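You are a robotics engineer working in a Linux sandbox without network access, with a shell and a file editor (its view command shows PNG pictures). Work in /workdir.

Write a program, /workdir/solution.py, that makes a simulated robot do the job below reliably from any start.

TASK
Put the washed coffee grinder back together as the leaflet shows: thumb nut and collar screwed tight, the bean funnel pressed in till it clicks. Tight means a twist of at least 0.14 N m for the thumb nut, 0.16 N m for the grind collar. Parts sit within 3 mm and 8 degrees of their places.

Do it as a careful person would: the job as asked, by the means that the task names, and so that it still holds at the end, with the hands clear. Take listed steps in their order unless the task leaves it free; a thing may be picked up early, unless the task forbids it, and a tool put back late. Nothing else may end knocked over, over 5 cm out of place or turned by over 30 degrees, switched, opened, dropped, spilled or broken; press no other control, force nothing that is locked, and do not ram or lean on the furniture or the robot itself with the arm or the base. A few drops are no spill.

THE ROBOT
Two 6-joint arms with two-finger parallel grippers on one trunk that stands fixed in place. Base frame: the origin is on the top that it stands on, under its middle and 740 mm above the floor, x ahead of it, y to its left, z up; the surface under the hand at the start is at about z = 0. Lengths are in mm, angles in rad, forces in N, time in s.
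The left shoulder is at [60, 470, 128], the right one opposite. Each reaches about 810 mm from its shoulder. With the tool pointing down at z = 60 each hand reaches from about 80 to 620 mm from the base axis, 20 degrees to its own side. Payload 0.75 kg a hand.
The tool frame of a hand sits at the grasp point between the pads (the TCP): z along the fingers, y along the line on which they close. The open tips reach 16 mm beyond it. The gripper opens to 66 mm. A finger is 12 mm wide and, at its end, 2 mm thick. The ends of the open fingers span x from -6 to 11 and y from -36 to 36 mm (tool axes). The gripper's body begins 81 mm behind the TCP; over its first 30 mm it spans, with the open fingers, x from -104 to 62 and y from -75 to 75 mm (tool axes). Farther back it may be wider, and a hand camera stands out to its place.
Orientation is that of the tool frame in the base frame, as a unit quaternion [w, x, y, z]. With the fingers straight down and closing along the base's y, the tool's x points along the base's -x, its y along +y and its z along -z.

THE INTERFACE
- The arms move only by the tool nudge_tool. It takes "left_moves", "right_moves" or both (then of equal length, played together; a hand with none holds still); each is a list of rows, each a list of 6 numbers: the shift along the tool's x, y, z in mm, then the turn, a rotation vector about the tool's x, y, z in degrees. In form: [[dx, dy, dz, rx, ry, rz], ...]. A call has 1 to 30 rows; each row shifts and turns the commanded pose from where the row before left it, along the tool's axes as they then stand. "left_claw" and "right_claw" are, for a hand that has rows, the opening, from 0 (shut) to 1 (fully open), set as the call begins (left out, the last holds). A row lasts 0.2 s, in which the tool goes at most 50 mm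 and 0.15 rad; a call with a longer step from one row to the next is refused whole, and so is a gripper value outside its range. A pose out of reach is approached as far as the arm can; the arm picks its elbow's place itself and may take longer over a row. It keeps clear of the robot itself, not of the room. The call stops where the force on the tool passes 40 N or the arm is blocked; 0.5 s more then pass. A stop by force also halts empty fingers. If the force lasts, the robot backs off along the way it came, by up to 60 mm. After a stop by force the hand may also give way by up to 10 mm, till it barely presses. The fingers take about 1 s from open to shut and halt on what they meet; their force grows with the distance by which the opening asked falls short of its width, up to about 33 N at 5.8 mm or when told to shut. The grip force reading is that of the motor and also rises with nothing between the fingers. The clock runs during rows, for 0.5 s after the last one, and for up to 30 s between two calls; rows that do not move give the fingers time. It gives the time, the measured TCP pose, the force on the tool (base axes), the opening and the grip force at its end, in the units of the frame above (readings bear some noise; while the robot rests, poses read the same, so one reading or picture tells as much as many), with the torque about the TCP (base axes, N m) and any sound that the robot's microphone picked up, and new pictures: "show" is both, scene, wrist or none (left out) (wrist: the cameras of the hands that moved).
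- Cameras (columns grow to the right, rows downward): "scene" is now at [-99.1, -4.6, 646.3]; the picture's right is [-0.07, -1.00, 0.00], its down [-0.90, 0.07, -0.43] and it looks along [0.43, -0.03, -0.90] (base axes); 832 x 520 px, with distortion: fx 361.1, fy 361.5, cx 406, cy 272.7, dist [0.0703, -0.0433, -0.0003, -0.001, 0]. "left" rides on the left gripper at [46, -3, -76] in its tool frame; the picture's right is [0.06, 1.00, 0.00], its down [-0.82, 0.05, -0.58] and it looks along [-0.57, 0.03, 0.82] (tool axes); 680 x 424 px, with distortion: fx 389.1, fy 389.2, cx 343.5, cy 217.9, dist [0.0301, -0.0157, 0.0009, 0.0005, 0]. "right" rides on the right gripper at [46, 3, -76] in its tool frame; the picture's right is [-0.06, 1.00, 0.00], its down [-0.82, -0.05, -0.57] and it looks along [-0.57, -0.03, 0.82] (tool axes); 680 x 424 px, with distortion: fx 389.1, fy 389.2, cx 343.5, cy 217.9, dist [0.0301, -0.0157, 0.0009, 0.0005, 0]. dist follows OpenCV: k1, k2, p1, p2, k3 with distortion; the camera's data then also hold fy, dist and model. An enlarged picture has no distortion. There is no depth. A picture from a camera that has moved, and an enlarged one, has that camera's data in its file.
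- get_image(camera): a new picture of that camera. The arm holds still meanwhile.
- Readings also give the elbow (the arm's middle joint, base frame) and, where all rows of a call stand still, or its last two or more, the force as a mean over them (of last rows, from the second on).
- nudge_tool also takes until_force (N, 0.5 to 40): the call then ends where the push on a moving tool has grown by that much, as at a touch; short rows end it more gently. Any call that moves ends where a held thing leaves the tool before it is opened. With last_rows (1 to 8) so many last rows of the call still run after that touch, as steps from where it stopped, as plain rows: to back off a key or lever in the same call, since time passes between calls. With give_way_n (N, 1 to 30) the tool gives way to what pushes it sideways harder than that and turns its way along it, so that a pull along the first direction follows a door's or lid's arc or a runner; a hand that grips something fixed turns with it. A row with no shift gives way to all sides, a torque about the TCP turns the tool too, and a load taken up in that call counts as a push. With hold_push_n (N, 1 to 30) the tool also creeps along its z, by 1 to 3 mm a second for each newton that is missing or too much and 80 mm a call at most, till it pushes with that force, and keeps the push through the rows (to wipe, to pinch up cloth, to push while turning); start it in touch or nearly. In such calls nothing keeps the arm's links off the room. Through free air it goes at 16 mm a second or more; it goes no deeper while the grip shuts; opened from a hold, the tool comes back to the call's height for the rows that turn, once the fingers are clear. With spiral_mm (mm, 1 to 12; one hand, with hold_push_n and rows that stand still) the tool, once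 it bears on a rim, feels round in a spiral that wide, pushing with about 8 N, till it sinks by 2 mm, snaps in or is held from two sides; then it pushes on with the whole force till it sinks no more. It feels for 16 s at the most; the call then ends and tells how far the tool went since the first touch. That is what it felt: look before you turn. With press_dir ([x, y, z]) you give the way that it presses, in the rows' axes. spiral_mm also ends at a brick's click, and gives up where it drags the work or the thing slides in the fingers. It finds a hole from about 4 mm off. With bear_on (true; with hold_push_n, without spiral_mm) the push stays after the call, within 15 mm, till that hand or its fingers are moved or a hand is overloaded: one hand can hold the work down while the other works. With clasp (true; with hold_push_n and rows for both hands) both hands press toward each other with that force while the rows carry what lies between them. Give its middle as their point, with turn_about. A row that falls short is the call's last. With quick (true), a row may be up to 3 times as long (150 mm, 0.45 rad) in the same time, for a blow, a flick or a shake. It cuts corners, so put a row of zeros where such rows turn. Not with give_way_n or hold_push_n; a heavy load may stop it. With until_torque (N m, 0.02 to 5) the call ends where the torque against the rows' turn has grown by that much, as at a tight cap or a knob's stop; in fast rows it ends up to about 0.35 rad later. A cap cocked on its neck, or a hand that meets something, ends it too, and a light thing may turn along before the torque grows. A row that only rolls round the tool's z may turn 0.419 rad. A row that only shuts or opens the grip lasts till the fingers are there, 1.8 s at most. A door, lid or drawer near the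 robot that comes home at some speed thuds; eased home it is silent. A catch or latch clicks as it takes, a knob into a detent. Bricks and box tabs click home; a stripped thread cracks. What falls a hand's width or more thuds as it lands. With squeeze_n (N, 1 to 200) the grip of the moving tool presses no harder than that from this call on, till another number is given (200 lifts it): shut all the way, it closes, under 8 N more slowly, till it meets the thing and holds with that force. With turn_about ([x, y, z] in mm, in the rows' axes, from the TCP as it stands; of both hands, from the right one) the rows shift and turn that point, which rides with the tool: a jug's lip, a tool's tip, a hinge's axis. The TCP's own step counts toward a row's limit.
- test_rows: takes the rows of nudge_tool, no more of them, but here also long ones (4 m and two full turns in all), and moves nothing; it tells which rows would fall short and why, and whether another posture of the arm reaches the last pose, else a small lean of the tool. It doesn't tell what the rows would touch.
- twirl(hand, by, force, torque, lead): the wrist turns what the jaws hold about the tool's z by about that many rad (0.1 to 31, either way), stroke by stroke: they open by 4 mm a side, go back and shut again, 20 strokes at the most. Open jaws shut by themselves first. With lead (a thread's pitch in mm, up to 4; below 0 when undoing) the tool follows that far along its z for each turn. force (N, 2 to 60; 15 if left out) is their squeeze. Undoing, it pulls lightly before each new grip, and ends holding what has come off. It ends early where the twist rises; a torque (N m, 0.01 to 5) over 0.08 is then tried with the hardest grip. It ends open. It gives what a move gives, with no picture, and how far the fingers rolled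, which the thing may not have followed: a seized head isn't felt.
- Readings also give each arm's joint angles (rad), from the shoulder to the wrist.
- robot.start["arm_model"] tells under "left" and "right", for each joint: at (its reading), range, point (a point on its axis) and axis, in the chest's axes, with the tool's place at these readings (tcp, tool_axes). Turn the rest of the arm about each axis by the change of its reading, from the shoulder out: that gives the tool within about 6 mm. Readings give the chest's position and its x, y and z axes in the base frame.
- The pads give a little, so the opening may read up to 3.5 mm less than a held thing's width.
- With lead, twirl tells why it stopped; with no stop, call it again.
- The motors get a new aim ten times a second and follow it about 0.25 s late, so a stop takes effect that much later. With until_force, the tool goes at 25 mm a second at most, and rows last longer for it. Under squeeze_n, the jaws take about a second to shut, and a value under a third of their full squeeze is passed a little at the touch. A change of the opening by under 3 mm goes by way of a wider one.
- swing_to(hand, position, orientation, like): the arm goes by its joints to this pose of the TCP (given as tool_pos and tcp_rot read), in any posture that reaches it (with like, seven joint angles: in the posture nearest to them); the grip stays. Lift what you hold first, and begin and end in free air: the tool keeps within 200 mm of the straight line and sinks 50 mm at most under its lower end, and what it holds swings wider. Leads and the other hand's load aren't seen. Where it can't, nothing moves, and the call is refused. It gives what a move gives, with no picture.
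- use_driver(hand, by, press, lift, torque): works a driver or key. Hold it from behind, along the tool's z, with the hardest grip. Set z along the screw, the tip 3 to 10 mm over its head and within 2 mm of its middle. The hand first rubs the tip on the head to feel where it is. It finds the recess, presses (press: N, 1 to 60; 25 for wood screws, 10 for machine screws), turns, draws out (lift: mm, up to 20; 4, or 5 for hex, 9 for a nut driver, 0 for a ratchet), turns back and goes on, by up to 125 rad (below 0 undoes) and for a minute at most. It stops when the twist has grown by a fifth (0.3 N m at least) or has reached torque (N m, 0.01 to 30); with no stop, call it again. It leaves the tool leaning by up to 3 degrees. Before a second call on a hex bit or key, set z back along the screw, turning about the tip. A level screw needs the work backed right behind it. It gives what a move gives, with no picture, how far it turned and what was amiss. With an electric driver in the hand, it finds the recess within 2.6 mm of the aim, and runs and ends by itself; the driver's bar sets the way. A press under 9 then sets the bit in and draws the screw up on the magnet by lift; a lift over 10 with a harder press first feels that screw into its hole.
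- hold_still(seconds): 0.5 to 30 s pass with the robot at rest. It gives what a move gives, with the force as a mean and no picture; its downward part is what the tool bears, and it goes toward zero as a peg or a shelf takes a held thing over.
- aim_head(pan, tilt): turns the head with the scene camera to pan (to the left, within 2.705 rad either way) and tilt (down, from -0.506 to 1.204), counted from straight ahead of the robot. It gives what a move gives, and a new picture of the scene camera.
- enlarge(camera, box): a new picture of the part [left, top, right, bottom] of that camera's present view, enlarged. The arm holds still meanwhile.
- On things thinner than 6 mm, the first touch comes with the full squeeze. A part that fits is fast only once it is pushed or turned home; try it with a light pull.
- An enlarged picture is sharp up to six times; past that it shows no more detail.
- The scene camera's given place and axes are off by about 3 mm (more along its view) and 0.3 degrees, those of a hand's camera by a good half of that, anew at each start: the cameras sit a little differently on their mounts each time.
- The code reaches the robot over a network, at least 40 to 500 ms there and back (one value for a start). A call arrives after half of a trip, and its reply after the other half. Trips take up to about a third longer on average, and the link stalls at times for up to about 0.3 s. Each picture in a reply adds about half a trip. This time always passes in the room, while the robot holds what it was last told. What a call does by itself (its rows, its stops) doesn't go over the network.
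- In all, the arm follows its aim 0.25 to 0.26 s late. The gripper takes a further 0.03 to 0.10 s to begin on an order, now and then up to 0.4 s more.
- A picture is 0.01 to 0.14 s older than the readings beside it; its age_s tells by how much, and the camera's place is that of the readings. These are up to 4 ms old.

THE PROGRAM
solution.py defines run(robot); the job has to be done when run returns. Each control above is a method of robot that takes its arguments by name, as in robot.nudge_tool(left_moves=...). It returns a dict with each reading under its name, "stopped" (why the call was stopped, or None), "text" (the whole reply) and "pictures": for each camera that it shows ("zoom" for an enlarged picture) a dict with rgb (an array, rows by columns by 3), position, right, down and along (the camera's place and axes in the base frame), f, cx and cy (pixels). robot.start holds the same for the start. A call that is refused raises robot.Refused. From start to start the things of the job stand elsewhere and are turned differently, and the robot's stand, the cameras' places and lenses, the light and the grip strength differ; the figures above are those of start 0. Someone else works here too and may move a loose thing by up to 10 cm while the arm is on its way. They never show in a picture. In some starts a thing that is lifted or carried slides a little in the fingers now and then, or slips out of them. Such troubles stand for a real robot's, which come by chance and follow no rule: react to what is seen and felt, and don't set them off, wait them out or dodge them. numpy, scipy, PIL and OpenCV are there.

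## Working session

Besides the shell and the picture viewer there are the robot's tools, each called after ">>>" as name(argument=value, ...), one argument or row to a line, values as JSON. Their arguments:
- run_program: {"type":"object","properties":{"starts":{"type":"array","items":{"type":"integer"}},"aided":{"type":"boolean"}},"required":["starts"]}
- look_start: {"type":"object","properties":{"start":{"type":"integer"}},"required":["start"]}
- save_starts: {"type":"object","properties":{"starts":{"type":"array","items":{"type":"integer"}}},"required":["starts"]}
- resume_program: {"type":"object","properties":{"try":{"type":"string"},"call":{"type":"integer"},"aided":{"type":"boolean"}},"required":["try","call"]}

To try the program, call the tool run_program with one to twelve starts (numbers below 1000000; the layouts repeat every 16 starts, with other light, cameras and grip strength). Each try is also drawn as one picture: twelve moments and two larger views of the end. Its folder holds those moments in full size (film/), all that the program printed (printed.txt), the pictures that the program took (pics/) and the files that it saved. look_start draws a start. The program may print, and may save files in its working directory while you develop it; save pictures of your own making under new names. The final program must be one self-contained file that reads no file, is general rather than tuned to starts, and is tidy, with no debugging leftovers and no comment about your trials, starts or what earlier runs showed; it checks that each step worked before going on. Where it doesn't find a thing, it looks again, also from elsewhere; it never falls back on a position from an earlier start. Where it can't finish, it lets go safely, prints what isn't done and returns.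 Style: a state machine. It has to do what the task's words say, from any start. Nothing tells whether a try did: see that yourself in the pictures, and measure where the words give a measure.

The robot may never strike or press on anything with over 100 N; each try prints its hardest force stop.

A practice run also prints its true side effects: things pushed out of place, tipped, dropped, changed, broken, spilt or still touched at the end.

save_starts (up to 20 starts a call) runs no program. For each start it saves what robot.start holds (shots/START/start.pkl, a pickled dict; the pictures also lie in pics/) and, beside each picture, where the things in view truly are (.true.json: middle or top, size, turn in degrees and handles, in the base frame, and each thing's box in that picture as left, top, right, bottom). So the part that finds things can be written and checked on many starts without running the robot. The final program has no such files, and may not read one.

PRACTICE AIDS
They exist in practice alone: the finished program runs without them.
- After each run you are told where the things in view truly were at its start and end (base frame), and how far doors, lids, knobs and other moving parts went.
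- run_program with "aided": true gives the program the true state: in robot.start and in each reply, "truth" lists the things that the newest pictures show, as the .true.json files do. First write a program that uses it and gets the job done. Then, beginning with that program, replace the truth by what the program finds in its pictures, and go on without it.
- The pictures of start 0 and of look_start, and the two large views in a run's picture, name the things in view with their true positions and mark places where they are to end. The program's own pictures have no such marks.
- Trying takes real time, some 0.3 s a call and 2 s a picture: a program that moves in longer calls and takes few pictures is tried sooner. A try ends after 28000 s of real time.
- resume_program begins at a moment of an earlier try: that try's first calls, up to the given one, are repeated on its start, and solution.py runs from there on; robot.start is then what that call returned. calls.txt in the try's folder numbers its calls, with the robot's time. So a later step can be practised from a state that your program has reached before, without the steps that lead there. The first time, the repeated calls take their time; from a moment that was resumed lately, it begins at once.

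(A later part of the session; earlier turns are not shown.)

```bash
cd /workdir && grep -n -B22 -A40 "cannot be put in" runs/029_start78/trace.txt | cut -c1-200 | head -120; cat work/t49.py; python work/t49.py 029 'thumb nut' 0; python work/t49.py 029 'grind collar' 0
```

```text
954-#727 1685s    fit grind collar  0.00 n0 s0 [ 0.  0.  0. -0. -0.  0.]
955-#728 1685s    fit grinder body  0.81 n272 s0 [ 0. -0. -0.  0.  0. -0.]
956-#728 1685s    fit bean funnel  0.64 n666 s0 [-0.1  0.   0.3 -0.   0.1  0. ]
957-#728 1685s    fit bean funnel wide 0.65 n666 s0 [-0.8  0.   0.7 -0.   0.1  0. ]
958-#728 1685s    seated bean funnel [-0.1  0.   0.3] tilt 0.1
959-#728 1685s    TRUTH bean funnel [-0.1  0.4] [205.0, 285.0] yaw 127.0 tilt 0 | body [379.0, -10.0, 99.0] -89.0 0
960-#728 1685s -- tick_off
961-#728 1685s -- choose
962-#729 1695s ===== finger guard left at [ 257.  -225.3    0. ] tilt 0 lean 48 skew [0. 0. 0.] rest None
963-#729 1695s -- approach
964-#730 1697s    gap 32.0 -> 32.1 0.1 z 297.5
965-#732 1706s    fit finger guard  0.67 n219 s0 [-0.2 -0.6  0.2 -0.1 -0.1 -0.1]
966-#732 1706s    fit finger guard wide 0.67 n220 s0 [-0.2 -0.6  0.1 -0.  -0.1 -0. ]
967-#732 1706s -- hover
968-#734 1710s    fit finger guard  0.82 n48 s0 [-0.2 -0.3  0.1 -0.   0.   0. ]
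969-#734 1710s    fit finger guard wide 0.80 n49 s0 [-0.1 -0.9 -0.1  0.   0.   0. ]
970-#734 1710s -- take
971-#741 1723s    bear 0 z 55.7 F [3.7, -10.8, -0.4] M [0.17, 0.1, -0.01] gap 32.1
972-#742 1724s    gap 0 -> 12.6 22.4 z 54.5
973-#744 1728s    fit finger guard  0.61 n217 s0 [ 0.2  0.8  0.2  0.7 -0.1  0.2]
974-#744 1728s    fit finger guard wide 0.61 n207 s0 [ 0.2  0.7  0.2  0.8 -0.   0.1]
975-#744 1728s -- carry
976:#745 1728s TROUBLE carry the finger guard cannot be put in as it is held
977-#745 1728s    TRUTH finger guard [-158.1 -216.6] [28.0, 83.0] yaw 151.0 tilt 0 | body [379.0, -10.0, 99.0] -89.0 0
978-#745 1728s -- recover
979-#745 1728s -- put_back
980-#745 1728s -- set_down
981-#747 1733s    fit finger guard  0.58 n217 s0 [ 0.  0. -0. -0. -0.  0.]
982-#747 1733s    fit finger guard wide 0.58 n216 s0 [-0.1  0.3  0.4  0.8  0.3 -0. ]
983-#753 1747s    push 2 [-269.6 -229.3    1.3] F [0.1, -2.4, 2.8] M [0.21, -0.04, -0.04] gap 12.6
984-#754 1748s    gap 32.0 -> 31.8 0.0 z 53.0
985-#756 1752s    fit finger guard  0.80 n40 s0 [ 0.3 -0.5  0.1 -0.  -0.   0. ]
986-#756 1752s -- choose
987-#756 1752s -- survey
988-#764 1761s    fit grinder body  0.82 n394 s0 [ 0.  0. -0.  0.  0.  0.]
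989-#764 1761s    fit grinder body wide 0.83 n394 s0 [ 0.1  0.  -0.   0.  -0.   0. ]
990-#764 1761s    fit finger guard  0.76 n175 s0 [ 0.2 -0.1  0.  -0.  -0.   0. ]
991-#764 1761s    fit funnel lid  0.72 n114 s0 [ 0. -0. -0.  0.  0.  0.]
992-#764 1761s    missing [] True
993-#764 1761s -- calibrate
994-#764 1761s -- seek
995-#764 1761s -- choose
996-#764 1761s ===== finger guard right at [ 151.6 -240.3   -0. ] tilt 0 lean 48 skew [0. 0. 0.] rest None
997-#764 1761s -- approach
998-#765 1781s    gap 32.0 -> 32.1 0.0 z 298.9
999-#767 1786s    fit finger guard  0.69 n202 s0 [ 2.1  0.9  0.4  0.1 -0.3 -0. ]
1000-#767 1786s    fit finger guard wide 0.68 n201 s0 [ 2.2  0.9  0.1 -0.  -0.2 -0. ]
1001-#767 1786s -- hover
1002-#769 1791s    fit finger guard  0.81 n48 s1 [ 1.  -1.4  0.7 -0.3  0.  -0. ]
1003-#769 1791s    fit finger guard wide 0.80 n48 s0 [ 1.5 -1.8  0.3 -0.1  0.1  0. ]
1004-#769 1791s -- take
1005-#774 1800s    bear 0 z 57.5 F [0.9, 1.4, -2.2] M [-0.06, -0.11, -0.01] gap 32.1
1006-#775 1802s    gap 0 -> 12.3 21.8 z 57.5
1007-#777 1805s    fit finger guard  0.62 n167 s0 [-0.4  0.2 -0.6  0.5  0.5 -0. ]
1008-#777 1805s    fit finger guard wide 0.59 n166 s0 [-0.5  0.3  0.1  1.6  1.5 -0. ]
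1009-#777 1805s -- carry
1010-#778 1805s    fit grinder body  0.81 n491 s0 [ 0. -0. -0.  0.  0.  0.]
1011-#778 1805s    fit grinder body wide 0.81 n491 s0 [ 0. -0. -0.  0. -0.  0.]
1012-#780 1818s -- align
1013-#781 1819s    fit finger guard  0.62 n167 s0 [0.1 0.1 0.  0.2 0.1 0. ]
1014-#781 1819s    fit finger guard wide 0.64 n166 s0 [0.1 0.1 0.3 1.  0.8 0. ]
1015-#781 1819s    fit grinder body  0.00 n0 s0 [ 0.  0.  0. -0.  0. -0.]
1016-#781 1819s    fit bean funnel  0.68 n80 s1 [-2.9  2.4  0.6  0.3  0.2  0.2]
import glob,re,sys,numpy as np
for f in sorted(glob.glob('/workdir/runs/%s*/trace.txt'%sys.argv[1])):
    part=None;on=False;rows=[]
    for l in open(f):
        m=re.search(r'===== (\w+ \w+)',l)
        if m: part=m.group(1)
        if '-- ' in l: on='-- tighten' in l
        m=re.search(r'roll (\S+) .*tilt (\S+) .*screwed (\S+) twist (\S+) gap (\S+)',l)
        if on and m and part==sys.argv[2]: rows.append(tuple(map(float,m.groups())))
    a=np.array(rows)
    if not len(a) or a[:,1].mean()<float(sys.argv[3]): continue
    print(f.split('/')[-2],'tilt %.0f'%a[:,1].mean(),'last',' '.join('%d'%round(100*t) for t in a[-30:,3]))
    a=a[:-13]
    print('   by roll',' '.join('%.1f:%d/%d'%(r,100*np.median(a[k,3]),100*a[k,3].max()) for r in np.arange(-2.75,3,.5) for k in [np.abs(a[:,0]-r)<.25] if k.any()))
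029_start46 tilt 15 last 14 14 11 8 9 13 8 8 9 6 1 7 5 4 16 14 18 18 23 28 26 29 27 25 40 33 40 10 32 42
   by roll -2.8:13/18 -2.2:10/17 -1.8:7/11 -1.2:4/6 -0.8:2/4 -0.2:4/7 0.2:14/17 0.8:11/14 1.2:8/9 1.8:5/7 2.2:15/18
029_start78 tilt 15 last 2 7 6 5 2 2 -1 3 2 5 12 7 6 31 34 34 35 26 30 30 23 10 29 41 17 12 18 17 37 52
   by roll -2.8:12/35 -2.2:16/35 -1.8:9/23 -1.2:1/8 -0.8:2/5 -0.2:0/5 0.2:11/13 0.8:9/12 1.2:5/10 1.8:3/6 2.2:5/6
029_start46 tilt 15 last 25 22 18 20 24 20 22 20 21 20 15 17 14 20 14 7 12 12 9 7 9 24 28 33 31 31 35 38 40 51
   by roll -2.8:22/25 -2.2:20/24 -1.8:9/12
029_start78 tilt 16 last 23 23 25 25 27 22 20 20 17 21 13 18 15 21 14 12 9 15 21 19 24 25 27 29 36 34 39 30 46 52
   by roll -2.8:26/28 -2.2:22/28 -1.8:14/21
```

View /workdir/runs/029_start78/film.png

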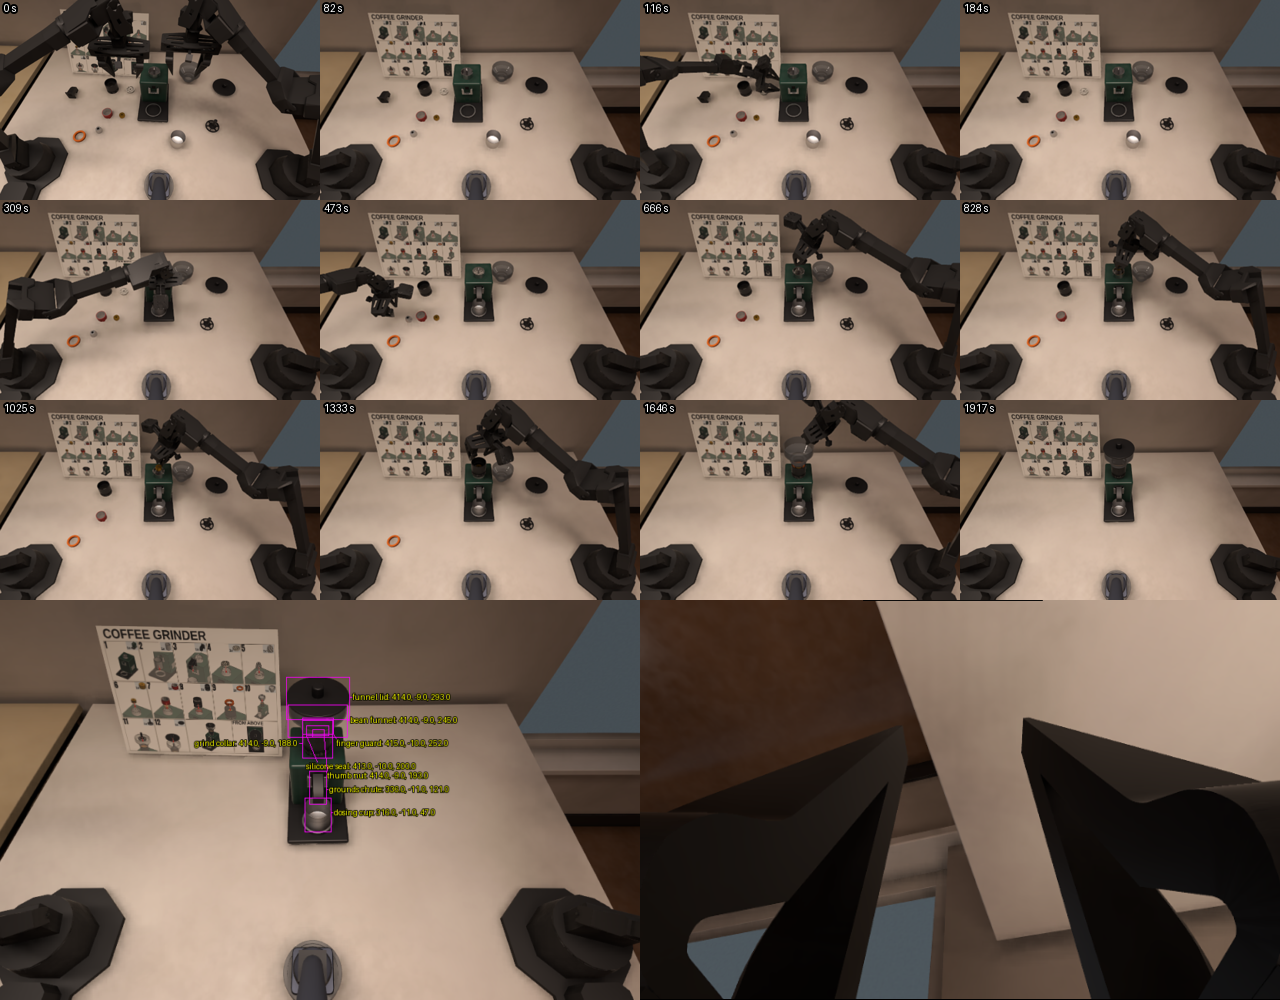

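```bash
cd /workdir && cat src/a_geom.py src/b_shapes.py src/e_belief.py
```

```text
"""Puts the washed coffee grinder back together with two arms.

Lengths are in mm and angles in rad.  Poses are 4x4 matrices.  Parts and the
grinder are located by fitting their edges to the pictures; the hands are then
steered by what their own cameras see.
"""
import functools
import itertools
import re

import cv2
import numpy as np
from scipy.spatial.transform import Rotation

# ---------------------------------------------------------------- poses

PI = np.pi
DEG = PI / 180
inv = np.linalg.inv
norm = np.linalg.norm


def pose(rot=None, pos=(0, 0, 0)):
    out = np.eye(4)
    if rot is not None:
        out[:3, :3] = rot
    out[:3, 3] = pos
    return out


def shift(x, y, z):
    return pose(None, (x, y, z))


def rot_x(a):
    c, s = np.cos(a), np.sin(a)
    return np.array([[1, 0, 0, 0], [0, c, -s, 0], [0, s, c, 0], [0, 0, 0, 1.0]])


def rot_y(a):
    c, s = np.cos(a), np.sin(a)
    return np.array([[c, 0, s, 0], [0, 1, 0, 0], [-s, 0, c, 0], [0, 0, 0, 1.0]])


def rot_z(a):
    c, s = np.cos(a), np.sin(a)
    return np.array([[c, -s, 0, 0], [s, c, 0, 0], [0, 0, 1, 0], [0, 0, 0, 1.0]])


def from_twist(v):
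    """Pose from a shift and a rotation vector."""
    return pose(cv2.Rodrigues(np.asarray(v[3:], float))[0], v[:3])


def to_twist(t):
    return np.r_[t[:3, 3], Rotation.from_matrix(t[:3, :3]).as_rotvec()]


def skew(v):
    return np.array([[0, -v[2], v[1]], [v[2], 0, -v[0]], [-v[1], v[0], 0.0]])


def adjoint(t):
    """Carries small twists from the frame t into its parent frame."""
    rot = t[:3, :3]
    return np.block([[rot, skew(t[:3, 3]) @ rot], [np.zeros((3, 3)), rot]])


def apply(t, points):
    return np.asarray(points, float) @ t[:3, :3].T + t[:3, 3]


def unit(v):
    return v / np.maximum(norm(v, axis=-1, keepdims=True), 1e-9)


def wrap(a, period=2 * PI):
    return (a + period / 2) % period - period / 2


def yaw_of(t):
    return np.arctan2(t[1, 0] - t[0, 1], t[0, 0] + t[1, 1])


def tilt_of(t):
    return np.arccos(np.clip(t[2, 2], -1, 1))


def spread(shifts, turns, about=None):
    """Covariance of a twist from its deviations (mm, degrees) in the frame `about`."""
    cov = np.diag(np.r_[np.broadcast_to(shifts, 3), np.broadcast_to(turns, 3) * DEG] ** 2)
    return cov if about is None else adjoint(about) @ cov @ adjoint(about).T


# ---------------------------------------------------------------- shapes
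# Every shape gives points on its edges as seen from an eye, with their
# tangents, and tells which points it hides from that eye.

GRAZE = 0.8


def along(a, b, step):
    a, b = np.asarray(a, float), np.asarray(b, float)
    n = max(1, int(round(norm(b - a) / step)))
    t = (np.arange(n)[:, None] + 0.5) / n
    return np.hstack([a + t * (b - a), np.tile(unit(b - a), (n, 1))])


def stack(blocks):
    return np.vstack(list(blocks) + [np.zeros((0, 6))])


class Lines:
    """Straight edges that hide nothing."""

    def __init__(self, *paths):
        self.pairs = [pair for path in paths for pair in zip(path, path[1:])]

    def edges(self, eye, step):
        return stack(along(a, b, step) for a, b in self.pairs)

    def hides(self, points, eye):
        return np.zeros(len(points), bool)


class Lathe:
    """Surface of revolution through (radius, height[, 0 if that corner shows no edge])."""

    def __init__(self, profile, solid=True, outline=True):
        self.rings = [p[:2] for p in profile if p[0] > 0 and (len(p) < 3 or p[2])]
        self.rings = list(dict.fromkeys(self.rings))
        self.bands = [(*a[:2], *b[:2]) for a, b in zip(profile, profile[1:])]
        self.solid, self.outline = solid, outline

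    def edges(self, eye, step):
        out = []
        for r, z in self.rings:
            n = max(12, int(2 * PI * r / step))
            a = (np.arange(n) + 0.5) * 2 * PI / n
            c, s = np.cos(a), np.sin(a)
            out.append(np.c_[r * c, r * s, 0 * c + z, -s, c, 0 * c])
        reach, toward = np.hypot(eye[0], eye[1]), np.arctan2(eye[1], eye[0])
        for r0, z0, r1, z1 in self.bands if self.outline else ():
            if abs(z1 - z0) < 1.5:
                continue
            at_eye = r0 + (r1 - r0) * (eye[2] - z0) / (z1 - z0)
            if abs(at_eye) < reach:
                for side in (-1, 1):
                    a = toward + side * np.arccos(at_eye / reach)
                    c, s = np.cos(a), np.sin(a)
                    out.append(along((r0 * c, r0 * s, z0), (r1 * c, r1 * s, z1), step))
        return stack(out)

    def hides(self, points, eye):
        hit = np.zeros(len(points), bool)
        if not self.solid:
            return hit
        (x, y, z), (dx, dy, dz) = points.T, unit(eye - points).T
        far = norm(eye - points, axis=1)
        with np.errstate(all="ignore"):
            for r0, z0, r1, z1 in self.bands:
                if z0 == z1:
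                    t = (z0 - z) / dz
                    r = np.hypot(x + t * dx, y + t * dy)
                    hit |= (t > GRAZE) & (t < far) & ((r - r0) * (r - r1) < 0)
                    continue
                k = (r1 - r0) / (z1 - z0)
                r = r0 + k * (z - z0)
                a = dx * dx + dy * dy - (k * dz) ** 2
                b = x * dx + y * dy - k * dz * r
                root = np.sqrt(b * b - a * (x * x + y * y - r * r))
                for t in ((root - b) / a, (-root - b) / a):
                    hit |= (t > GRAZE) & (t < far) & ((z + t * dz - z0) * (z + t * dz - z1) < 0)
        return hit


class Block:
    """Convex solid between two matching polygons, with rounded edges if `radius` is set."""

    def __init__(self, low, high, radius=0.0, drawn=True):
        low, high = np.asarray(low, float), np.asarray(high, float)
        n, middle = len(low), (low.mean(0) + high.mean(0)) / 2
        faces = [low, high] + [np.array([low[i], low[(i + 1) % n], high[(i + 1) % n], high[i]])
                               for i in range(n)]
        normals = []
        for face in faces:
            normal = unit(np.cross(face, np.roll(face, -1, 0)).sum(0))
            normals.append(normal * np.sign(normal @ (face.mean(0) - middle)))
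        self.normals = np.array(normals)
        self.offsets = np.array([v @ face.mean(0) for v, face in zip(normals, faces)])
        self.radius, self.sides = radius, []
        for i in range(n if drawn else 0):
            j = (i + 1) % n
            self.sides += [(low[i], low[j], 0, i + 2), (high[i], high[j], 1, i + 2),
                           (low[j], high[j], i + 2, j + 2)]

    def edges(self, eye, step):
        out = []
        facing = self.normals @ eye > self.offsets
        for a, b, i, j in self.sides:
            if not self.radius:
                if facing[i] or facing[j]:
                    out.append(along(a, b, step))
            elif facing[i] != facing[j]:
                mean = unit(self.normals[i] + self.normals[j])
                inward = mean * self.radius / (mean @ self.normals[i])
                axis = unit(b - a)
                ray = eye - a + inward
                ray = ray - axis * (ray @ axis)
                side = unit(np.cross(axis, ray))
                sine = min(1.0, self.radius / norm(ray))
                normal = side * np.sign(side @ mean) * np.sqrt(1 - sine ** 2) + unit(ray) * sine
                move = normal * self.radius - inward
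                trim = axis * min(self.radius, norm(b - a) / 3)
                out.append(along(a + move + trim, b + move - trim, step))
        return stack(out)

    def hides(self, points, eye):
        rays = eye - points
        slope = rays @ self.normals.T
        depth = self.offsets - 0.42 * self.radius - 0.1 - points @ self.normals.T
        t = depth / np.where(np.abs(slope) < 1e-9, 1e-9, slope)
        enter = np.where(slope < 0, t, 0).max(1).clip(0)
        leave = np.where(slope >= 0, t, 1).min(1).clip(None, 1)
        return leave > enter

    def distance(self, points):
        return (points @ self.normals.T - self.offsets).max(-1)


def box(xs, ys, zs, radius=0.0, drawn=True):
    corners = [(xs[0], ys[0]), (xs[1], ys[0]), (xs[1], ys[1]), (xs[0], ys[1])]
    return Block(*[[(x, y, z) for x, y in corners] for z in zs], radius, drawn)


def post(radius, low, high, top_radius=None):
    """A twelve-sided stand-in for a cylinder or cone."""
    a = np.arange(12) * PI / 6
    return Block(*[np.c_[1.02 * r * np.cos(a), 1.02 * r * np.sin(a), 0 * a + z]
                   for r, z in ((radius, low), (top_radius or radius, high))], drawn=False)


def square(half, z):
    return [(half, half, z), (-half, half, z), (-half, -half, z), (half, -half, z), (half, half, z)]


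class Group:
    """Shapes together, each alone or as (shape, pose)."""

    def __init__(self, *members):
        pairs = [m if isinstance(m, tuple) else (m, np.eye(4)) for m in members]
        self.members = [(shape, t, inv(t)) for shape, t in pairs]

    def edges(self, eye, step):
        out = []
        for shape, t, back in self.members:
            e = shape.edges(apply(back, eye), step)
            out.append(np.hstack([apply(t, e[:, :3]), e[:, 3:] @ t[:3, :3].T]))
        return stack(out)

    def hides(self, points, eye):
        hit = np.zeros(len(points), bool)
        for shape, _, back in self.members:
            hit |= shape.hides(apply(back, points), apply(back, eye))
        return hit

    def distance(self, points):
        return np.min([shape.distance(apply(back, points)) for shape, _, back in self.members], 0)


class Cover:
    """A shape that only hides things."""

    def __init__(self, shape):
        self.hides = shape.hides

    def edges(self, eye, step):
        return stack([])


# ---------------------------------------------------------------- what is known, and how well

def nudged(value, step):
    return value @ from_twist(step) if value.ndim == 2 else value + step


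class Belief:
    """Named estimates (poses, or offsets of six joints) with one common covariance."""

    def __init__(self):
        self.values, self.slots, self.cov = {}, {}, np.zeros((0, 0))
        self.used = set()

    def __getitem__(self, name):
        self.used.add(name)
        return self.values[name]

    def put(self, name, value, cov):
        if name not in self.slots:
            self.slots[name] = slice(len(self.cov), len(self.cov) + 6)
            self.cov = np.pad(self.cov, (0, 6))
        slot = self.slots[name]
        self.cov[slot] = self.cov[:, slot] = 0
        self.values[name], self.cov[slot, slot] = value, cov

    def loosen(self, name, cov):
        self.cov[self.slots[name], self.slots[name]] += cov

    def slope(self, measure):
        """The pose that `measure` gives, and how it changes with every estimate."""
        self.used = set()
        at = measure()
        back, slope = inv(at), np.zeros((6, len(self.cov)))
        for name in list(self.used):
            kept = self.values[name]
            for k, step in enumerate(np.eye(6) * 1e-4):
                self.values[name] = nudged(kept, step)
                change = (back @ measure()) / 1e-4
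                slope[:, self.slots[name].start + k] = change[[0, 1, 2, 2, 0, 1], [3, 3, 3, 1, 2, 0]]
            self.values[name] = kept
        return at, slope

    def scatter(self, measure):
        slope = self.slope(measure)[1]
        return slope @ self.cov @ slope.T

    def derive(self, name, measure, cov):
        """Replaces an estimate by a pose made from others, whose errors it shares."""
        at, slope = self.slope(measure)
        cross, slot = slope @ self.cov, self.slots[name]
        self.cov[slot], self.cov[:, slot] = cross, cross.T
        self.values[name], self.cov[slot, slot] = at, cross @ slope.T + cov

    def learn(self, measure, found, before, after):
        """Takes in that `measure` was found at a pose, which narrowed `before` to `after`."""
        kept, step = dict(self.values), np.zeros(len(self.cov))
        noise = before - self.scatter(measure)
        for _ in range(3):
            at, slope = self.slope(measure)
            total = slope @ self.cov @ slope.T + noise
            gain = self.cov @ slope.T @ inv(total)
            step = gain @ (to_twist(inv(at) @ found) + slope @ step)
            self.values = {name: nudged(kept[name], step[slot]) for name, slot in self.slots.items()}
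        left = inv(inv(total) + inv(after) - inv(before))
        self.cov -= gain @ (total - left) @ gain.T
        self.cov = (self.cov + self.cov.T) / 2
```

```bash
cd /workdir && cat src/c_fit.py src/d_models.py
```

```text
# ---------------------------------------------------------------- fitting shapes to pictures

class View:
    """A picture, with the camera's pose in whatever frame the fit is made in."""

    def __init__(self, picture):
        self.rgb = np.asarray(picture["rgb"])
        self.height, self.width = self.rgb.shape[:2]
        self.tone = np.sqrt(self.rgb.astype(np.float32) + 4) * 16
        self.focal = np.array([picture["f"], picture.get("fy", picture["f"])], float)
        self.centre = np.array([picture["cx"], picture["cy"]], float)
        self.dist = np.asarray(picture.get("dist", np.zeros(5)), float)
        u, _, vt = np.linalg.svd(np.c_[picture["right"], picture["down"], picture["along"]])
        self.pose = pose(u @ vt, picture["position"])
        self.blockers = []
        self._slopes = {}

    def pixels(self, local):
        """Pixels of points in the camera's frame; those out of its field land far outside."""
        flat = local[..., :2] / np.maximum(local[..., 2:], 1e-3)
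        x, y = flat[..., 0], flat[..., 1]
        r2 = np.minimum(x * x + y * y, 2.2)
        k1, k2, p1, p2, k3 = self.dist
        scale = 1 + r2 * (k1 + r2 * (k2 + r2 * k3))
        bent = np.stack([x * scale + 2 * p1 * x * y + p2 * (r2 + 2 * x * x),
                         y * scale + 2 * p2 * x * y + p1 * (r2 + 2 * y * y)], -1)
        return bent * self.focal + self.centre

    def project(self, points):
        return self.pixels(apply(inv(self.pose), points))

    def rays(self, pixels):
        flat = cv2.undistortPoints(((pixels - self.centre) / self.focal).reshape(-1, 1, 2),
                                   np.eye(3), self.dist).reshape(-1, 2)
        return np.c_[flat, np.ones(len(flat))] @ self.pose[:3, :3].T

    def on_level(self, pixels, z):
        rays = self.rays(np.asarray(pixels, float))
        return self.pose[:3, 3] + rays * ((z - self.pose[2, 3]) / rays[:, 2])[:, None]

    def inside(self, pixels, margin=3):
        return ((pixels >= margin) & (pixels < (self.width - margin, self.height - margin))).all(-1)

    def sees(self, points):
        free = self.inside(self.project(points))
        for shape in self.blockers:
            free[free] = ~shape.hides(points[free], self.pose[:3, 3])
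        return free

    def slopes(self, blur):
        """Edge strength (0 to 1) across each of eight directions, for edges up to `blur` off."""
        if blur not in self._slopes:
            fine = cv2.GaussianBlur(self.tone, (0, 0), 1.1)
            sharp = fine - 0.8 * cv2.GaussianBlur(self.tone, (0, 0), 4)
            gx, gy = (cv2.Sobel(sharp, cv2.CV_32F, *d, scale=1 / 8) for d in ((1, 0), (0, 1)))
            xx, xy, yy = (cv2.GaussianBlur((a * b).mean(2), (0, 0), 0.7)
                          for a, b in ((gx, gx), (gx, gy), (gy, gy)))
            floor = max(0.5, 6 * float(np.median(xx + yy)))
            maps = []
            for a in np.arange(8) * PI / 8:
                c, s = np.cos(a), np.sin(a)
                across = c * c * xx + 2 * c * s * xy + s * s * yy
                strength = np.maximum(3 * across - 2 * (xx + yy), 0) / (xx + yy + floor)
                strength = strength.astype(np.float32)
                if blur > 1:
                    strength = cv2.dilate(strength, cv2.getStructuringElement(
                        cv2.MORPH_ELLIPSE, (2 * (blur // 2) + 1,) * 2))
                maps.append(cv2.GaussianBlur(strength, (0, 0), 0.4 * blur + 0.2))
            self._slopes[blur] = np.array(maps)
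        return self._slopes[blur]


def visible_edges(view, shape, at, gap=7.0, most=700):
    """Edge points of a shape at a pose that a view can see, about `gap` pixels apart."""
    local = inv(view.pose) @ at
    eye = inv(local)[:3, 3]
    rough = apply(local, shape.edges(eye, 12.0)[:, :3])
    rough = rough[view.inside(view.pixels(rough), -60)]
    if not len(rough):
        return stack([])
    edges = shape.edges(eye, max(0.6, gap * np.percentile(rough[:, 2], 30) / view.focal[0]))
    edges = edges[view.sees(apply(at, edges[:, :3]))]
    edges = edges[~shape.hides(edges[:, :3], eye)]
    edges = edges[np.abs((unit(eye - edges[:, :3]) * edges[:, 3:]).sum(1)) < 0.97]
    return edges[np.linspace(0, len(edges) - 1, min(most, len(edges))).astype(int)]


def drawn(view, edges, at):
    """Pixels and picture normals of edge points."""
    local = inv(view.pose) @ at
    pixels = view.pixels(apply(local, edges[:, :3]))
    tangent = unit(view.pixels(apply(local, edges[:, :3] + 0.1 * edges[:, 3:])) - pixels)
    return pixels, np.c_[-tangent[:, 1], tangent[:, 0]]


def direction_bins(normals):
    return np.round(np.arctan2(normals[..., 1], normals[..., 0]) * 8 / PI).astype(int) % 8


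def nearest_edges(view, pixels, normals, reach):
    """Offset along each normal to the most likely picture edge, and that edge's weight."""
    pace = max(0.5, reach / 12)
    steps = np.arange(-np.ceil(reach / pace) - 8, np.ceil(reach / pace) + 9) * pace
    tangents = np.c_[normals[:, 1], -normals[:, 0]]
    profile = 0
    for side in (-2.4, -1.2, 0, 1.2, 2.4):
        grid = ((pixels + side * tangents)[:, None] + steps[:, None] * normals[:, None])
        profile = profile + cv2.remap(view.tone, grid.astype(np.float32), None, cv2.INTER_LINEAR,
                                      borderMode=cv2.BORDER_REPLICATE) / 5
    smooth = cv2.GaussianBlur(profile, (9, 1), max(0.7, 0.6 / pace))
    slope = norm(smooth[:, 2:] - smooth[:, :-2], axis=2) / (2 * min(pace, 1.0))
    left, middle, right = slope[:, 6:-8], slope[:, 7:-7], slope[:, 8:-6]
    rise = np.maximum(middle - np.minimum(slope[:, 1:-13], slope[:, 13:-1]), 0)
    strength = np.where((middle >= left) & (middle > right), rise ** 2 / (rise ** 2 + 6.0), 0)
    steps = steps[8:-8]
    liking = strength * middle ** 0.25 * np.exp(-(steps / (0.8 * reach)) ** 2)
    pick = np.arange(len(pixels)), liking.argmax(1)
    bend = np.minimum(left[pick] - 2 * middle[pick] + right[pick], -1e-6)
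    fraction = np.clip(0.5 * (left[pick] - right[pick]) / bend, -0.5, 0.5)
    return steps[pick[1]] + fraction * pace, strength[pick]


def pixel_jacobian(view, edges, at, normals):
    """How far each edge point moves along its normal with a twist in the shape's frame."""
    local = inv(view.pose) @ at
    p = apply(local, edges[:, :3])
    pull = np.c_[normals, -(normals * p[:, :2]).sum(1) / p[:, 2]] * (view.focal[0] / p[:, 2:])
    pull = pull @ local[:3, :3]
    return np.hstack([pull, np.cross(edges[:, :3], pull)])


class Fit:
    """A fitted pose, its covariance, and the share of the shape's edges found there."""

    def __init__(self, guess, at, cov, support, count, surprise):
        self.guess, self.pose, self.cov, self.support = guess, at, cov, support
        self.count, self.surprise = count, surprise

    def found(self):
        return self.support * self.count

    def merit(self):
        return self.support * min(1.0, self.count / 40) - 0.002 * self.surprise

    def holds(self, least):
        return self.support >= least and self.count >= 25 and self.surprise < 45


def refine(view, shape, guess, cov, start=None, reaches=(8, 5, 3, 2, 1.5)):
    """Pulls a shape onto the edges in a view, starting near `guess` with covariance `cov`."""
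    at, prior = guess if start is None else start, inv(cov)
    for stage, reach in enumerate(reaches):
        if stage == 0 or reach == 3:
            edges = visible_edges(view, shape, at)
        if not len(edges):
            return Fit(guess, guess, cov, 0.0, 0, 0.0)
        pixels, normals = drawn(view, edges, at)
        offset, strength = nearest_edges(view, pixels, normals, reach)
        jac = pixel_jacobian(view, edges, at, normals)
        away, step = to_twist(inv(guess) @ at), np.zeros(6)
        for scale in reach * np.array([1.0, 0.6, 0.4, 0.3, 0.3]):
            weight = strength / (1 + ((offset - jac @ step) / scale) ** 2) ** 2
            weight = weight / (2.0 + 0.5 * reach ** 2)
            info = prior + jac.T @ (jac * weight[:, None])
            step = np.linalg.solve(info, jac.T @ (weight * offset) - prior @ away)
        at = at @ from_twist(step)
    support = np.mean(strength * np.exp(-((offset - jac @ step) / 1.3) ** 2))
    away = to_twist(inv(guess) @ at)
    return Fit(guess, at, inv(info), support, len(edges), float(away @ prior @ away))


def edge_scores(view, edges, at, moves, blur):
    """How well the picture bears out some edge points when they are moved by so many pixels."""
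    pixels, normals = drawn(view, edges, at)
    spots = np.round(pixels).astype(np.int32) + np.round(moves[..., None, :]).astype(np.int32)
    x, y = spots[..., 0].clip(0, view.width - 1), spots[..., 1].clip(0, view.height - 1)
    found = view.slopes(blur)[direction_bins(normals), y, x]
    return np.where((x == spots[..., 0]) & (y == spots[..., 1]), found, 0.15).mean(-1)


def peaks(score, count):
    tops = np.argwhere(score >= cv2.dilate(score.astype(np.float32), np.ones((3, 3))) - 1e-6)
    return [tuple(top) for top in sorted(tops, key=lambda top: -score[tuple(top)])[:count]]


def proposals(view, shape, guess, cov):
    """Likely poses of a shape among all that `cov` allows around a guess: (score, pose)."""
    edges = visible_edges(view, shape, guess, most=200)
    if len(edges) < 8:
        return []
    root = np.linalg.cholesky(cov)
    flow = np.array([pixel_jacobian(view, edges, guess, np.tile(axis, (len(edges), 1))) @ root
                     for axis in np.eye(2)])
    slide = flow.mean(1)
    scatter = slide @ slide.T + np.eye(2)
    reach = np.minimum(3 * np.sqrt(np.diag(scatter)), 260)
    pace = int(np.clip(reach.max() / 40, 1, 3)) * 2
    grid = np.stack(np.meshgrid(*[np.arange(-(r // pace), r // pace + 1) * pace for r in reach]), -1)
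    unlikely = ((grid @ inv(scatter)) * grid).sum(-1)
    # The two strongest ways in which the outline changes without sliding are tried step by step.
    still = np.linalg.svd(slide)[2][2:]
    _, sizes, modes = np.linalg.svd(flow.reshape(-1, 6) @ still.T / np.sqrt(len(edges)), False)
    steps = [np.linspace(-2.5, 2.5, 2 * n + 1) if n else [0.0]
             for n in np.minimum(2.5 * sizes[:2] / (pace + 2), (5, 2)).astype(int)]
    found = []
    for amounts in itertools.product(*steps):
        change = amounts @ modes[:2] @ still
        score = edge_scores(view, edges, guess @ from_twist(root @ change), grid, pace + 1)
        score = score - 0.004 * (unlikely + change @ change)
        found += [(score[top], guess @ from_twist(root @ (change + slide.T @ inv(scatter) @ grid[top])))
                  for top in peaks(score, 3)]
    return found


def search(view, shape, guess, cov, turns=(0,)):
    """Like refine, but first looks over all the poses that `cov` allows, at each of some turns."""
    starts = sorted(((score, guess @ rot_z(turn), start) for turn in turns
                     for score, start in proposals(view, shape, guess @ rot_z(turn), cov)),
                    key=lambda s: -s[0])[:4]
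    fits = [refine(view, shape, at, cov, start) for score, at, start in starts if score > 0.7 * starts[0][0]]
    fits.append(refine(view, shape, guess, cov))
    best = max(fits, key=Fit.merit)
    return max(best, refine(view, shape, best.guess, cov, best.pose, (20, 14, 8, 5, 3, 2, 1.5)), key=Fit.merit)


def likeliest_turn(view, shape, at, period):
    """The turn about its axis at which the edges that tell a round shape's turn are seen best."""
    def score(turn):
        edges = visible_edges(view, shape, at @ rot_z(turn), gap=3, most=2000)
        circling = np.cross(unit(edges[:, :3] * (1, 1, 0)), edges[:, 3:])[:, 2]
        edges = edges[np.abs(circling) < 0.999]
        if not len(edges):
            return 0.0
        offset, strength = nearest_edges(view, *drawn(view, edges, at @ rot_z(turn)), 2)
        return np.sum(strength * np.exp(-(offset / 1.5) ** 2) - 0.4)

    turns = np.arange(0, period, 3 * DEG)
    scores = np.array([score(turn) for turn in turns])
    best = turns[scores.argmax()]
    return wrap(best, period), scores.max() - scores[np.abs(wrap(turns - best, period)) > 12 * DEG].max()


# ---------------------------------------------------------------- the grinder and its parts
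# The grinder's frame lies on the table under its middle, x toward its back.  A part's
# frame lies in the middle of its underside.

SHAFT_X, CUP_X, FRONT_X = 35.1, -63.2, -15.0
COLUMN_TOP, HOLDER_TOP, NOTCH_FLOOR, STUD_TOP = 155.0, 177.0, 168.0, 198.0


def around(shape, count):
    return [(shape, rot_z(2 * PI * k / count)) for k in range(count)]


def holder_rim(radius, z):
    """One half of the sixteen-sided rim of the burr holder, from notch to notch."""
    corner, last = radius / np.cos(PI / 16), 3 * PI / 8
    end = np.array([5.7, (radius - 5.7 * np.cos(last)) / np.sin(last), z])
    corners = [(corner * np.cos(a), corner * np.sin(a), z) for a in (np.arange(6) - 2.5) * PI / 8]
    return [end * (1, -1, 1), *corners, end]


def make_holder():
    outer = holder_rim(24.55, HOLDER_TOP)
    notches = [[p, (p[0], p[1], NOTCH_FLOOR)] for p in (outer[0], outer[-1])]
    rim = Lines(outer, holder_rim(23.25, HOLDER_TOP), holder_rim(22.45, 175.95), *notches)
    wall = box((22.5, 24.5), (-4.7, 4.7), (NOTCH_FLOOR, 176.2), drawn=False)
    well = Lathe([(22.5, COLUMN_TOP), (22.5, NOTCH_FLOOR), (24.5, NOTCH_FLOOR), (24.5, COLUMN_TOP)])
    shaft = Lines(*[[(x, y, COLUMN_TOP), (x, y, 183)] for x, y, _ in square(3.93, 0)[:4]])
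    return Group(*around(rim, 2), *[w for k, w in enumerate(around(wall, 16)) if k % 8 != 4],
                 Cover(well), shaft, box((-4, 4), (-4, 4), (COLUMN_TOP, 185), drawn=False),
                 Lathe([(2.95, 186, 0), (2.95, 196.3, 0), (1.95, STUD_TOP), (0, STUD_TOP)]))


def make_body():
    rails = [box((-23.4, FRONT_X), (-22.5, 22.5), (95.7, 99.3))]
    for side in (-1, 1):
        rails += [box((-23.4, -20.8), (13.55 * side, 22.5 * side), (99.3, 129.6)),
                  box((-20.8, FRONT_X), (19.1 * side, 22.5 * side), (99.3, 129.6))]
    outlet = [(-15.3, y, 128.7 + 9.15 * z / 8.15) for y, z, _ in square(8.15, 0)]
    label = [(47.5 + 36 * x, -60.4, 59.7 + 19.8 * z) for x, z, _ in square(1, 0)]
    cup_ring = Lathe([(31.95, 14, 0), (31.95, 25.3), (36.2, 25.3), (36.2, 14, 0)], outline=False)
    return Group(box((-115, 115), (-70, 70), (1, 14), 3),
                 box((FRONT_X, 110.15), (-60.1, 60.1), (15, COLUMN_TOP), 8.67),
                 (cup_ring, shift(CUP_X, 0, 0)), (make_holder(), shift(SHAFT_X, 0, 0)),
                 Lines(outlet, label), *rails)


def make_wheel():
    spoke = Lines(*[[(10, y, 9), (18.5, y, 9)] for y in (-0.9, 0.9)])
    return Group(Lathe([(21.05, 0), (21.05, 9), (19.4, 9), (19.4, 0, 0)]),
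                 Lathe([(9, 0, 0), (9, 9), (0, 9)], outline=False), Lines(square(4.27, 9)),
                 *around(spoke, 8))


def make_chute():
    def slab(outline):
        return Block(*[[(x, y, z) for y, z in outline] for x in (-11.9, 11.9)], 1.7)

    return Group(box((-18, 18), (23.5, 27), (0, 44)),
                 slab([(23.5, 15.8), (23.5, 40.4), (-13, 35), (-27, 25.9), (-27, 13), (-7.4, 13)]),
                 slab([(-27, 0), (-7.4, 0), (-7.4, 15), (-27, 15)]))


def make_fingers(gap):
    """The edges of the fingers that the hand's camera sees."""
    paths = []
    for side in (-1, 1):
        low, high, outer, low_root, high_root, outer_root = [
            (x, side * (gap / 2 + y), z) for x, y, z in (
                (-1.3, -0.1, 15.5), (8.6, -0.1, 15.5), (8.6, 1.5, 15.5),
                (-15.3, 3.6, -25), (16.2, 4.3, -25), (16.7, 19.2, -25))]
        paths += [[low_root, low, high, outer, outer_root], [high, high_root]]
    return Lines(*paths)


def finger_cover(gap):
    """What the fingers hide, with a rim to spare."""
    def finger(side):
        y = gap / 2
        return Block([(x, side * (y + d), 16.5) for x, d in ((-2, -0.8), (9.6, -0.8), (9.6, 2), (-2, 2))],
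                     [(x, side * (y + d), -62) for x, d in ((-30, 6), (25, 6), (25, 38), (-30, 38))],
                     drawn=False)

    return Group(finger(-1), finger(1))


class Thing:
    """Something on the table: the shape that cameras see, and a hull to keep clear of.

    clarity: the share of its edges that a picture has to show.
    """

    def __init__(self, name, shape, hull, radius, height, clarity=0.4):
        self.name, self.shape, self.hull = name, shape, hull
        self.radius, self.height, self.clarity = radius, height, clarity


BODY = Thing("grinder body", make_body(), Group(
    box((-115, 115), (-70, 70), (0, 14)), box((FRONT_X, 110), (-60, 60), (0, COLUMN_TOP)),
    box((-23.4, FRONT_X), (-22.5, 22.5), (95, 130)), (post(36.2, 0, 25.3), shift(CUP_X, 0, 0)),
    (Group(post(24.6, 0, HOLDER_TOP), post(4, 0, STUD_TOP)), shift(SHAFT_X, 0, 0))), 135, STUD_TOP)
SHEET = [(-85, -207, 0), (-85, 207, 0), (56, 207, 266), (56, -207, 266)]
LEAFLET = Thing("leaflet", Block(SHEET, np.add(SHEET, (1, 0, -0.5))), Block(
    *[[(-96, y, 0), (43, y, 266), (96, y, 0)] for y in (-210, 210)]), 232, 266)


FULL_GAP = 66.0
TURNS = np.arange(24) * PI / 12
LEANS = np.array([-40, -30, -20, -10, 0, 8, 16, 24, 32, 40, 48, 54]) * DEG
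STEEP_LEANS = np.array([60, 68, 76, 90, 105, 120]) * DEG
SKEWS = [(a * DEG, b * DEG) for a in (0, -10, 10, -18, 18) for b in (0, -10, 10)]


class Hold:
    """Where the fingers take a part.

    width: of the part between them.  tips: the fingertips' height on it.  spot: their middle,
    ahead of and beside its axis.  turns, leans, skews: how the hand may stand to it.
    seats: whether the part can be put in while held so.
    """

    def __init__(self, width, tips, spot=(0, 0), turns=TURNS, leans=LEANS, skews=SKEWS[:1], seats=True):
        self.width, self.tips, self.spot, self.seats = width, tips, spot, seats
        self.turns, self.leans, self.skews = turns, leans, skews


def underhold(width, tips, turns=TURNS):
    return Hold(width, tips, turns=turns, leans=np.array([-44, -38, -20, 0, 20, 38, 44, 50]) * DEG, seats=False)


def wall_holds(width, tips, radius, leans=LEANS):
    return [Hold(width, tips, (0, side * radius), leans=leans) for side in (1, -1)]


class Thread:
    """pitch: mm a turn.  tight: the twist asked for, in N m.  squeeze, tips: the hold for turning."""

    def __init__(self, pitch, tight, squeeze, tips):
        self.pitch, self.tight, self.squeeze, self.tips = pitch, tight, squeeze, tips


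class Part(Thing):
    """A part's looks and place, and how it is held and put there.

    approach, entry, release: heights of its underside where it is brought, where it meets its
    guide and where it is let go.  standoff: how far in front of its place it is brought.
    period: the turn after which a keyed part fits again.  spare: room for each open finger.
    tint: its shade, redness and yellowness against the table.
    leeway: how far above or below its seat it may seem to be when it is in place.
    sides: how it may lie if it has fallen over, each as a direction that then points down
    and a point that then touches the table.  underhold: how it is taken when it is upside down.
    """

    def __init__(self, name, shape, radius, height, seat, entry, release, holds, tint, approach=None,
                 standoff=0.0, period=None, thread=None, spare=9.0, squeeze=200, hull=None, sides=(),
                 underhold=None, clarity=0.4, leeway=3.0):
        super().__init__(name, shape, hull or post(radius, 0, height), radius, height, clarity)
        self.seat = shift(SHAFT_X, 0, seat) if np.isscalar(seat) else seat
        self.entry, self.release, self.approach = entry, release, approach or entry + 20
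        self.holds, self.period, self.spare, self.tint = holds, period, spare, tint
        self.thread, self.squeeze, self.standoff, self.leeway = thread, squeeze, standoff, leeway
        self.points = shape.edges(np.array([300, 200, -300.0]), 6.0)[:, :3]
        self.underhold, self.flip = underhold, shift(0, 0, height) @ rot_x(PI)
        self.rests = [np.eye(4)] + [self.lying(unit(np.array(down)), touch) for down, touch in sides]
        self.rests += [self.flip] if underhold and period != 2 * PI else []

    def lying(self, down, touch):
        middle = np.array([0, 0, self.height / 2])
        turn = unit(np.cross(down, (0, 0, -1))) * np.arccos(-down[2])
        return from_twist(np.r_[0, 0, down @ (touch - middle), turn]) @ shift(*-middle)

    def seat_at(self, height, turn=0.0):
        return shift(0, 0, height - self.seat[2, 3]) @ self.seat @ rot_z(turn)


CUP = Part("dosing cup", Lathe([(0, 0), (26.5, 0), (28.3, 0.8, 0), (29, 2.6, 0), (29, 62), (27.9, 62),
                                (27.9, 3), (0, 3)]),
           29, 62, shift(CUP_X, 0, 16), entry=25.3, release=16, approach=40, holds=[Hold(58, 40)],
           tint=(-0.65, 0, 0), sides=[((1, 0, 0), (29, 0, 0))], underhold=underhold(58, 27))
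CHUTE = Part("grounds chute", make_chute(), 32, 44, shift(-43, 0, 99.3) @ rot_z(-PI / 2),
             entry=129.6, release=99.3, approach=165, standoff=-9, period=2 * PI, tint=(-1.45, 0, 0),
             holds=[Hold(23.8, 18, turns=[PI / 2], leans=LEANS[3:], skews=SKEWS),
                    Hold(23.8, 18, turns=[-PI / 2], leans=LEANS[:6], skews=SKEWS),
                    Hold(36, 24, (25.2, 0), [PI / 2], LEANS[:3], SKEWS, seats=False),
                    Hold(36, 24, (-25.2, 0), [-PI / 2], LEANS[6:], SKEWS, seats=False),
                    Hold(54, 8, turns=[0, PI], seats=False)],
             hull=Group(box((-18, 18), (23.5, 27), (0, 44)), box((-12, 12), (-27, 24), (0, 40))),
             sides=[((0, 1, 0), (0, 27, 0)), ((8, -1, 0), (18, 23.5, 0)), ((-8, -1, 0), (-18, 23.5, 0)),
                    ((0, -1, 0), (0, -27, 0)), ((0, -1, 4), (0, 23.5, 44))],
             underhold=underhold(23.8, 12, [PI / 2, -PI / 2]))
WHEEL = Part("sweeper wheel", make_wheel(), 21, 9, 155, entry=STUD_TOP, release=177,
             holds=[Hold(42.1, 2)], period=PI / 2, tint=(-0.3, 0, 0), leeway=6)
CONE = Part("cone burr", Group(Lathe([(14.4, 0), (14.1, 8.9, 0), (10, 22), (0, 22)]),
                               Lines(square(4.33, 22))),
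            14.4, 22, 164, entry=STUD_TOP, release=173, holds=[Hold(28.6, 3.5)], period=PI / 2,
            tint=(-0.45, 0, 0), clarity=0.3, leeway=6,
            sides=[((13, 0, 4), (14.1, 0, 8.9)), ((30, 0, 1), (14.4, 0, 0))], underhold=underhold(28.6, 9))
NUT = Part("thumb nut", Lathe([(12.6, 0), (12.9, 12, 0), (12.5, 14), (3.25, 14), (3.25, 0), (12.6, 0)]),
           12.8, 14, 186, entry=STUD_TOP, release=192, holds=[Hold(25, 2.5)],
           thread=Thread(1.0, 0.14, 30, 5.5), tint=(-0.85, 0.25, 0.95), leeway=5,
           sides=[((1, 0, 0), (12.8, 0, 0))])
RING = Part("ring burr", Group(Lathe([(21.9, 0), (21.9, 23), (16.5, 23), (16.4, 0), (21.9, 0)]),
                               *around(box((21, 24.85), (-4.45, 4.45), (0.5, 7.9)), 2)),
            24.9, 23, shift(SHAFT_X, 0, NOTCH_FLOOR) @ rot_z(PI / 2), entry=HOLDER_TOP, release=169,
            approach=215, holds=[Hold(43.8, 13)], period=PI, tint=(-0.8, 0.6, 0),
            sides=[((0, 1, 0), (0, 21.9, 0))], underhold=underhold(43.8, 4))
COLLAR = Part("grind collar", Lathe([(29.4, 0), (29.4, 54), (26.7, 54), (26.7, 34.6, 0), (17.9, 34.6),
                                     (17.9, 24.5), (26.7, 24.5, 0), (26.7, 0), (29.4, 0)]),
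              29.4, 54, 161, entry=HOLDER_TOP, release=170, approach=215, holds=[Hold(58.8, 24)],
              thread=Thread(3.0, 0.16, 20, 32), tint=(-1.7, 0, 0), sides=[((1, 0, 0), (29.4, 0, 0))],
              underhold=underhold(58.8, 22), leeway=2.3)
SEAL = Part("silicone seal", Lathe([(25.1, 0), (25.1, 9), (17.9, 9), (17.9, 0), (25.1, 0)]), 25.1, 9,
            195.8, entry=215, release=213, holds=wall_holds(7.2, 3.5, 21.5), squeeze=8, spare=7,
            tint=(-0.7, 0.6, 0.9))
FUNNEL = Part("bean funnel",
              Group(Lathe([(25, 0), (25, 16, 0), (34, 16), (34, 28), (55.2, 52), (55.2, 80)], False),
                    Lathe([(52.6, 80), (52.6, 52, 0), (31, 28, 0), (31, 20), (21, 20), (21, 0)],
                          False, False)),
              55.2, 80, 205, entry=215, release=205, holds=wall_holds(2.6, 60, 53.9, LEANS[:-2]), tint=(-0.7, 0, 0),
              hull=Group(post(25, 0, 16), post(34, 16, 28), post(34, 28, 52, 55.2),
                         *around(box((48, 55.2), (-23, 23), (52, 80)), 8)),
              sides=[((52, 0, -30.2), (25, 0, 0))], underhold=underhold(50, 66))
GUARD = Part("finger guard", Group(Lathe([(29.8, 0), (29.8, 5), (25.4, 5), (25.4, 0)]),
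                                   Lathe([(16, 0), (16, 5), (7, 5, 0), (7, 53.5), (0, 55)])),
             29.8, 55, 225, entry=236, release=227, approach=298, holds=[Hold(14, 41)], tint=(-1.6, 0, 0),
             hull=Group(post(29.8, 0, 5), post(7, 0, 55)), sides=[((48.5, 0, 22.8), (29.8, 0, 5))])
LID = Part("funnel lid", Lathe([(49, 0), (52, 7.5, 0), (57, 7.5), (56.85, 11.4), (10.7, 11.4, 0),
                                (10.7, 30.5), (0, 31)]),
           57, 31, 277, entry=285, release=281.5, holds=[Hold(21, 15, leans=LEANS[:-2])], tint=(-1.7, 0, 0),
           hull=Group(post(57, 0, 11.6), post(10.7, 0, 31)))
PARTS = [CUP, CHUTE, WHEEL, CONE, NUT, RING, COLLAR, SEAL, FUNNEL, GUARD, LID]
```

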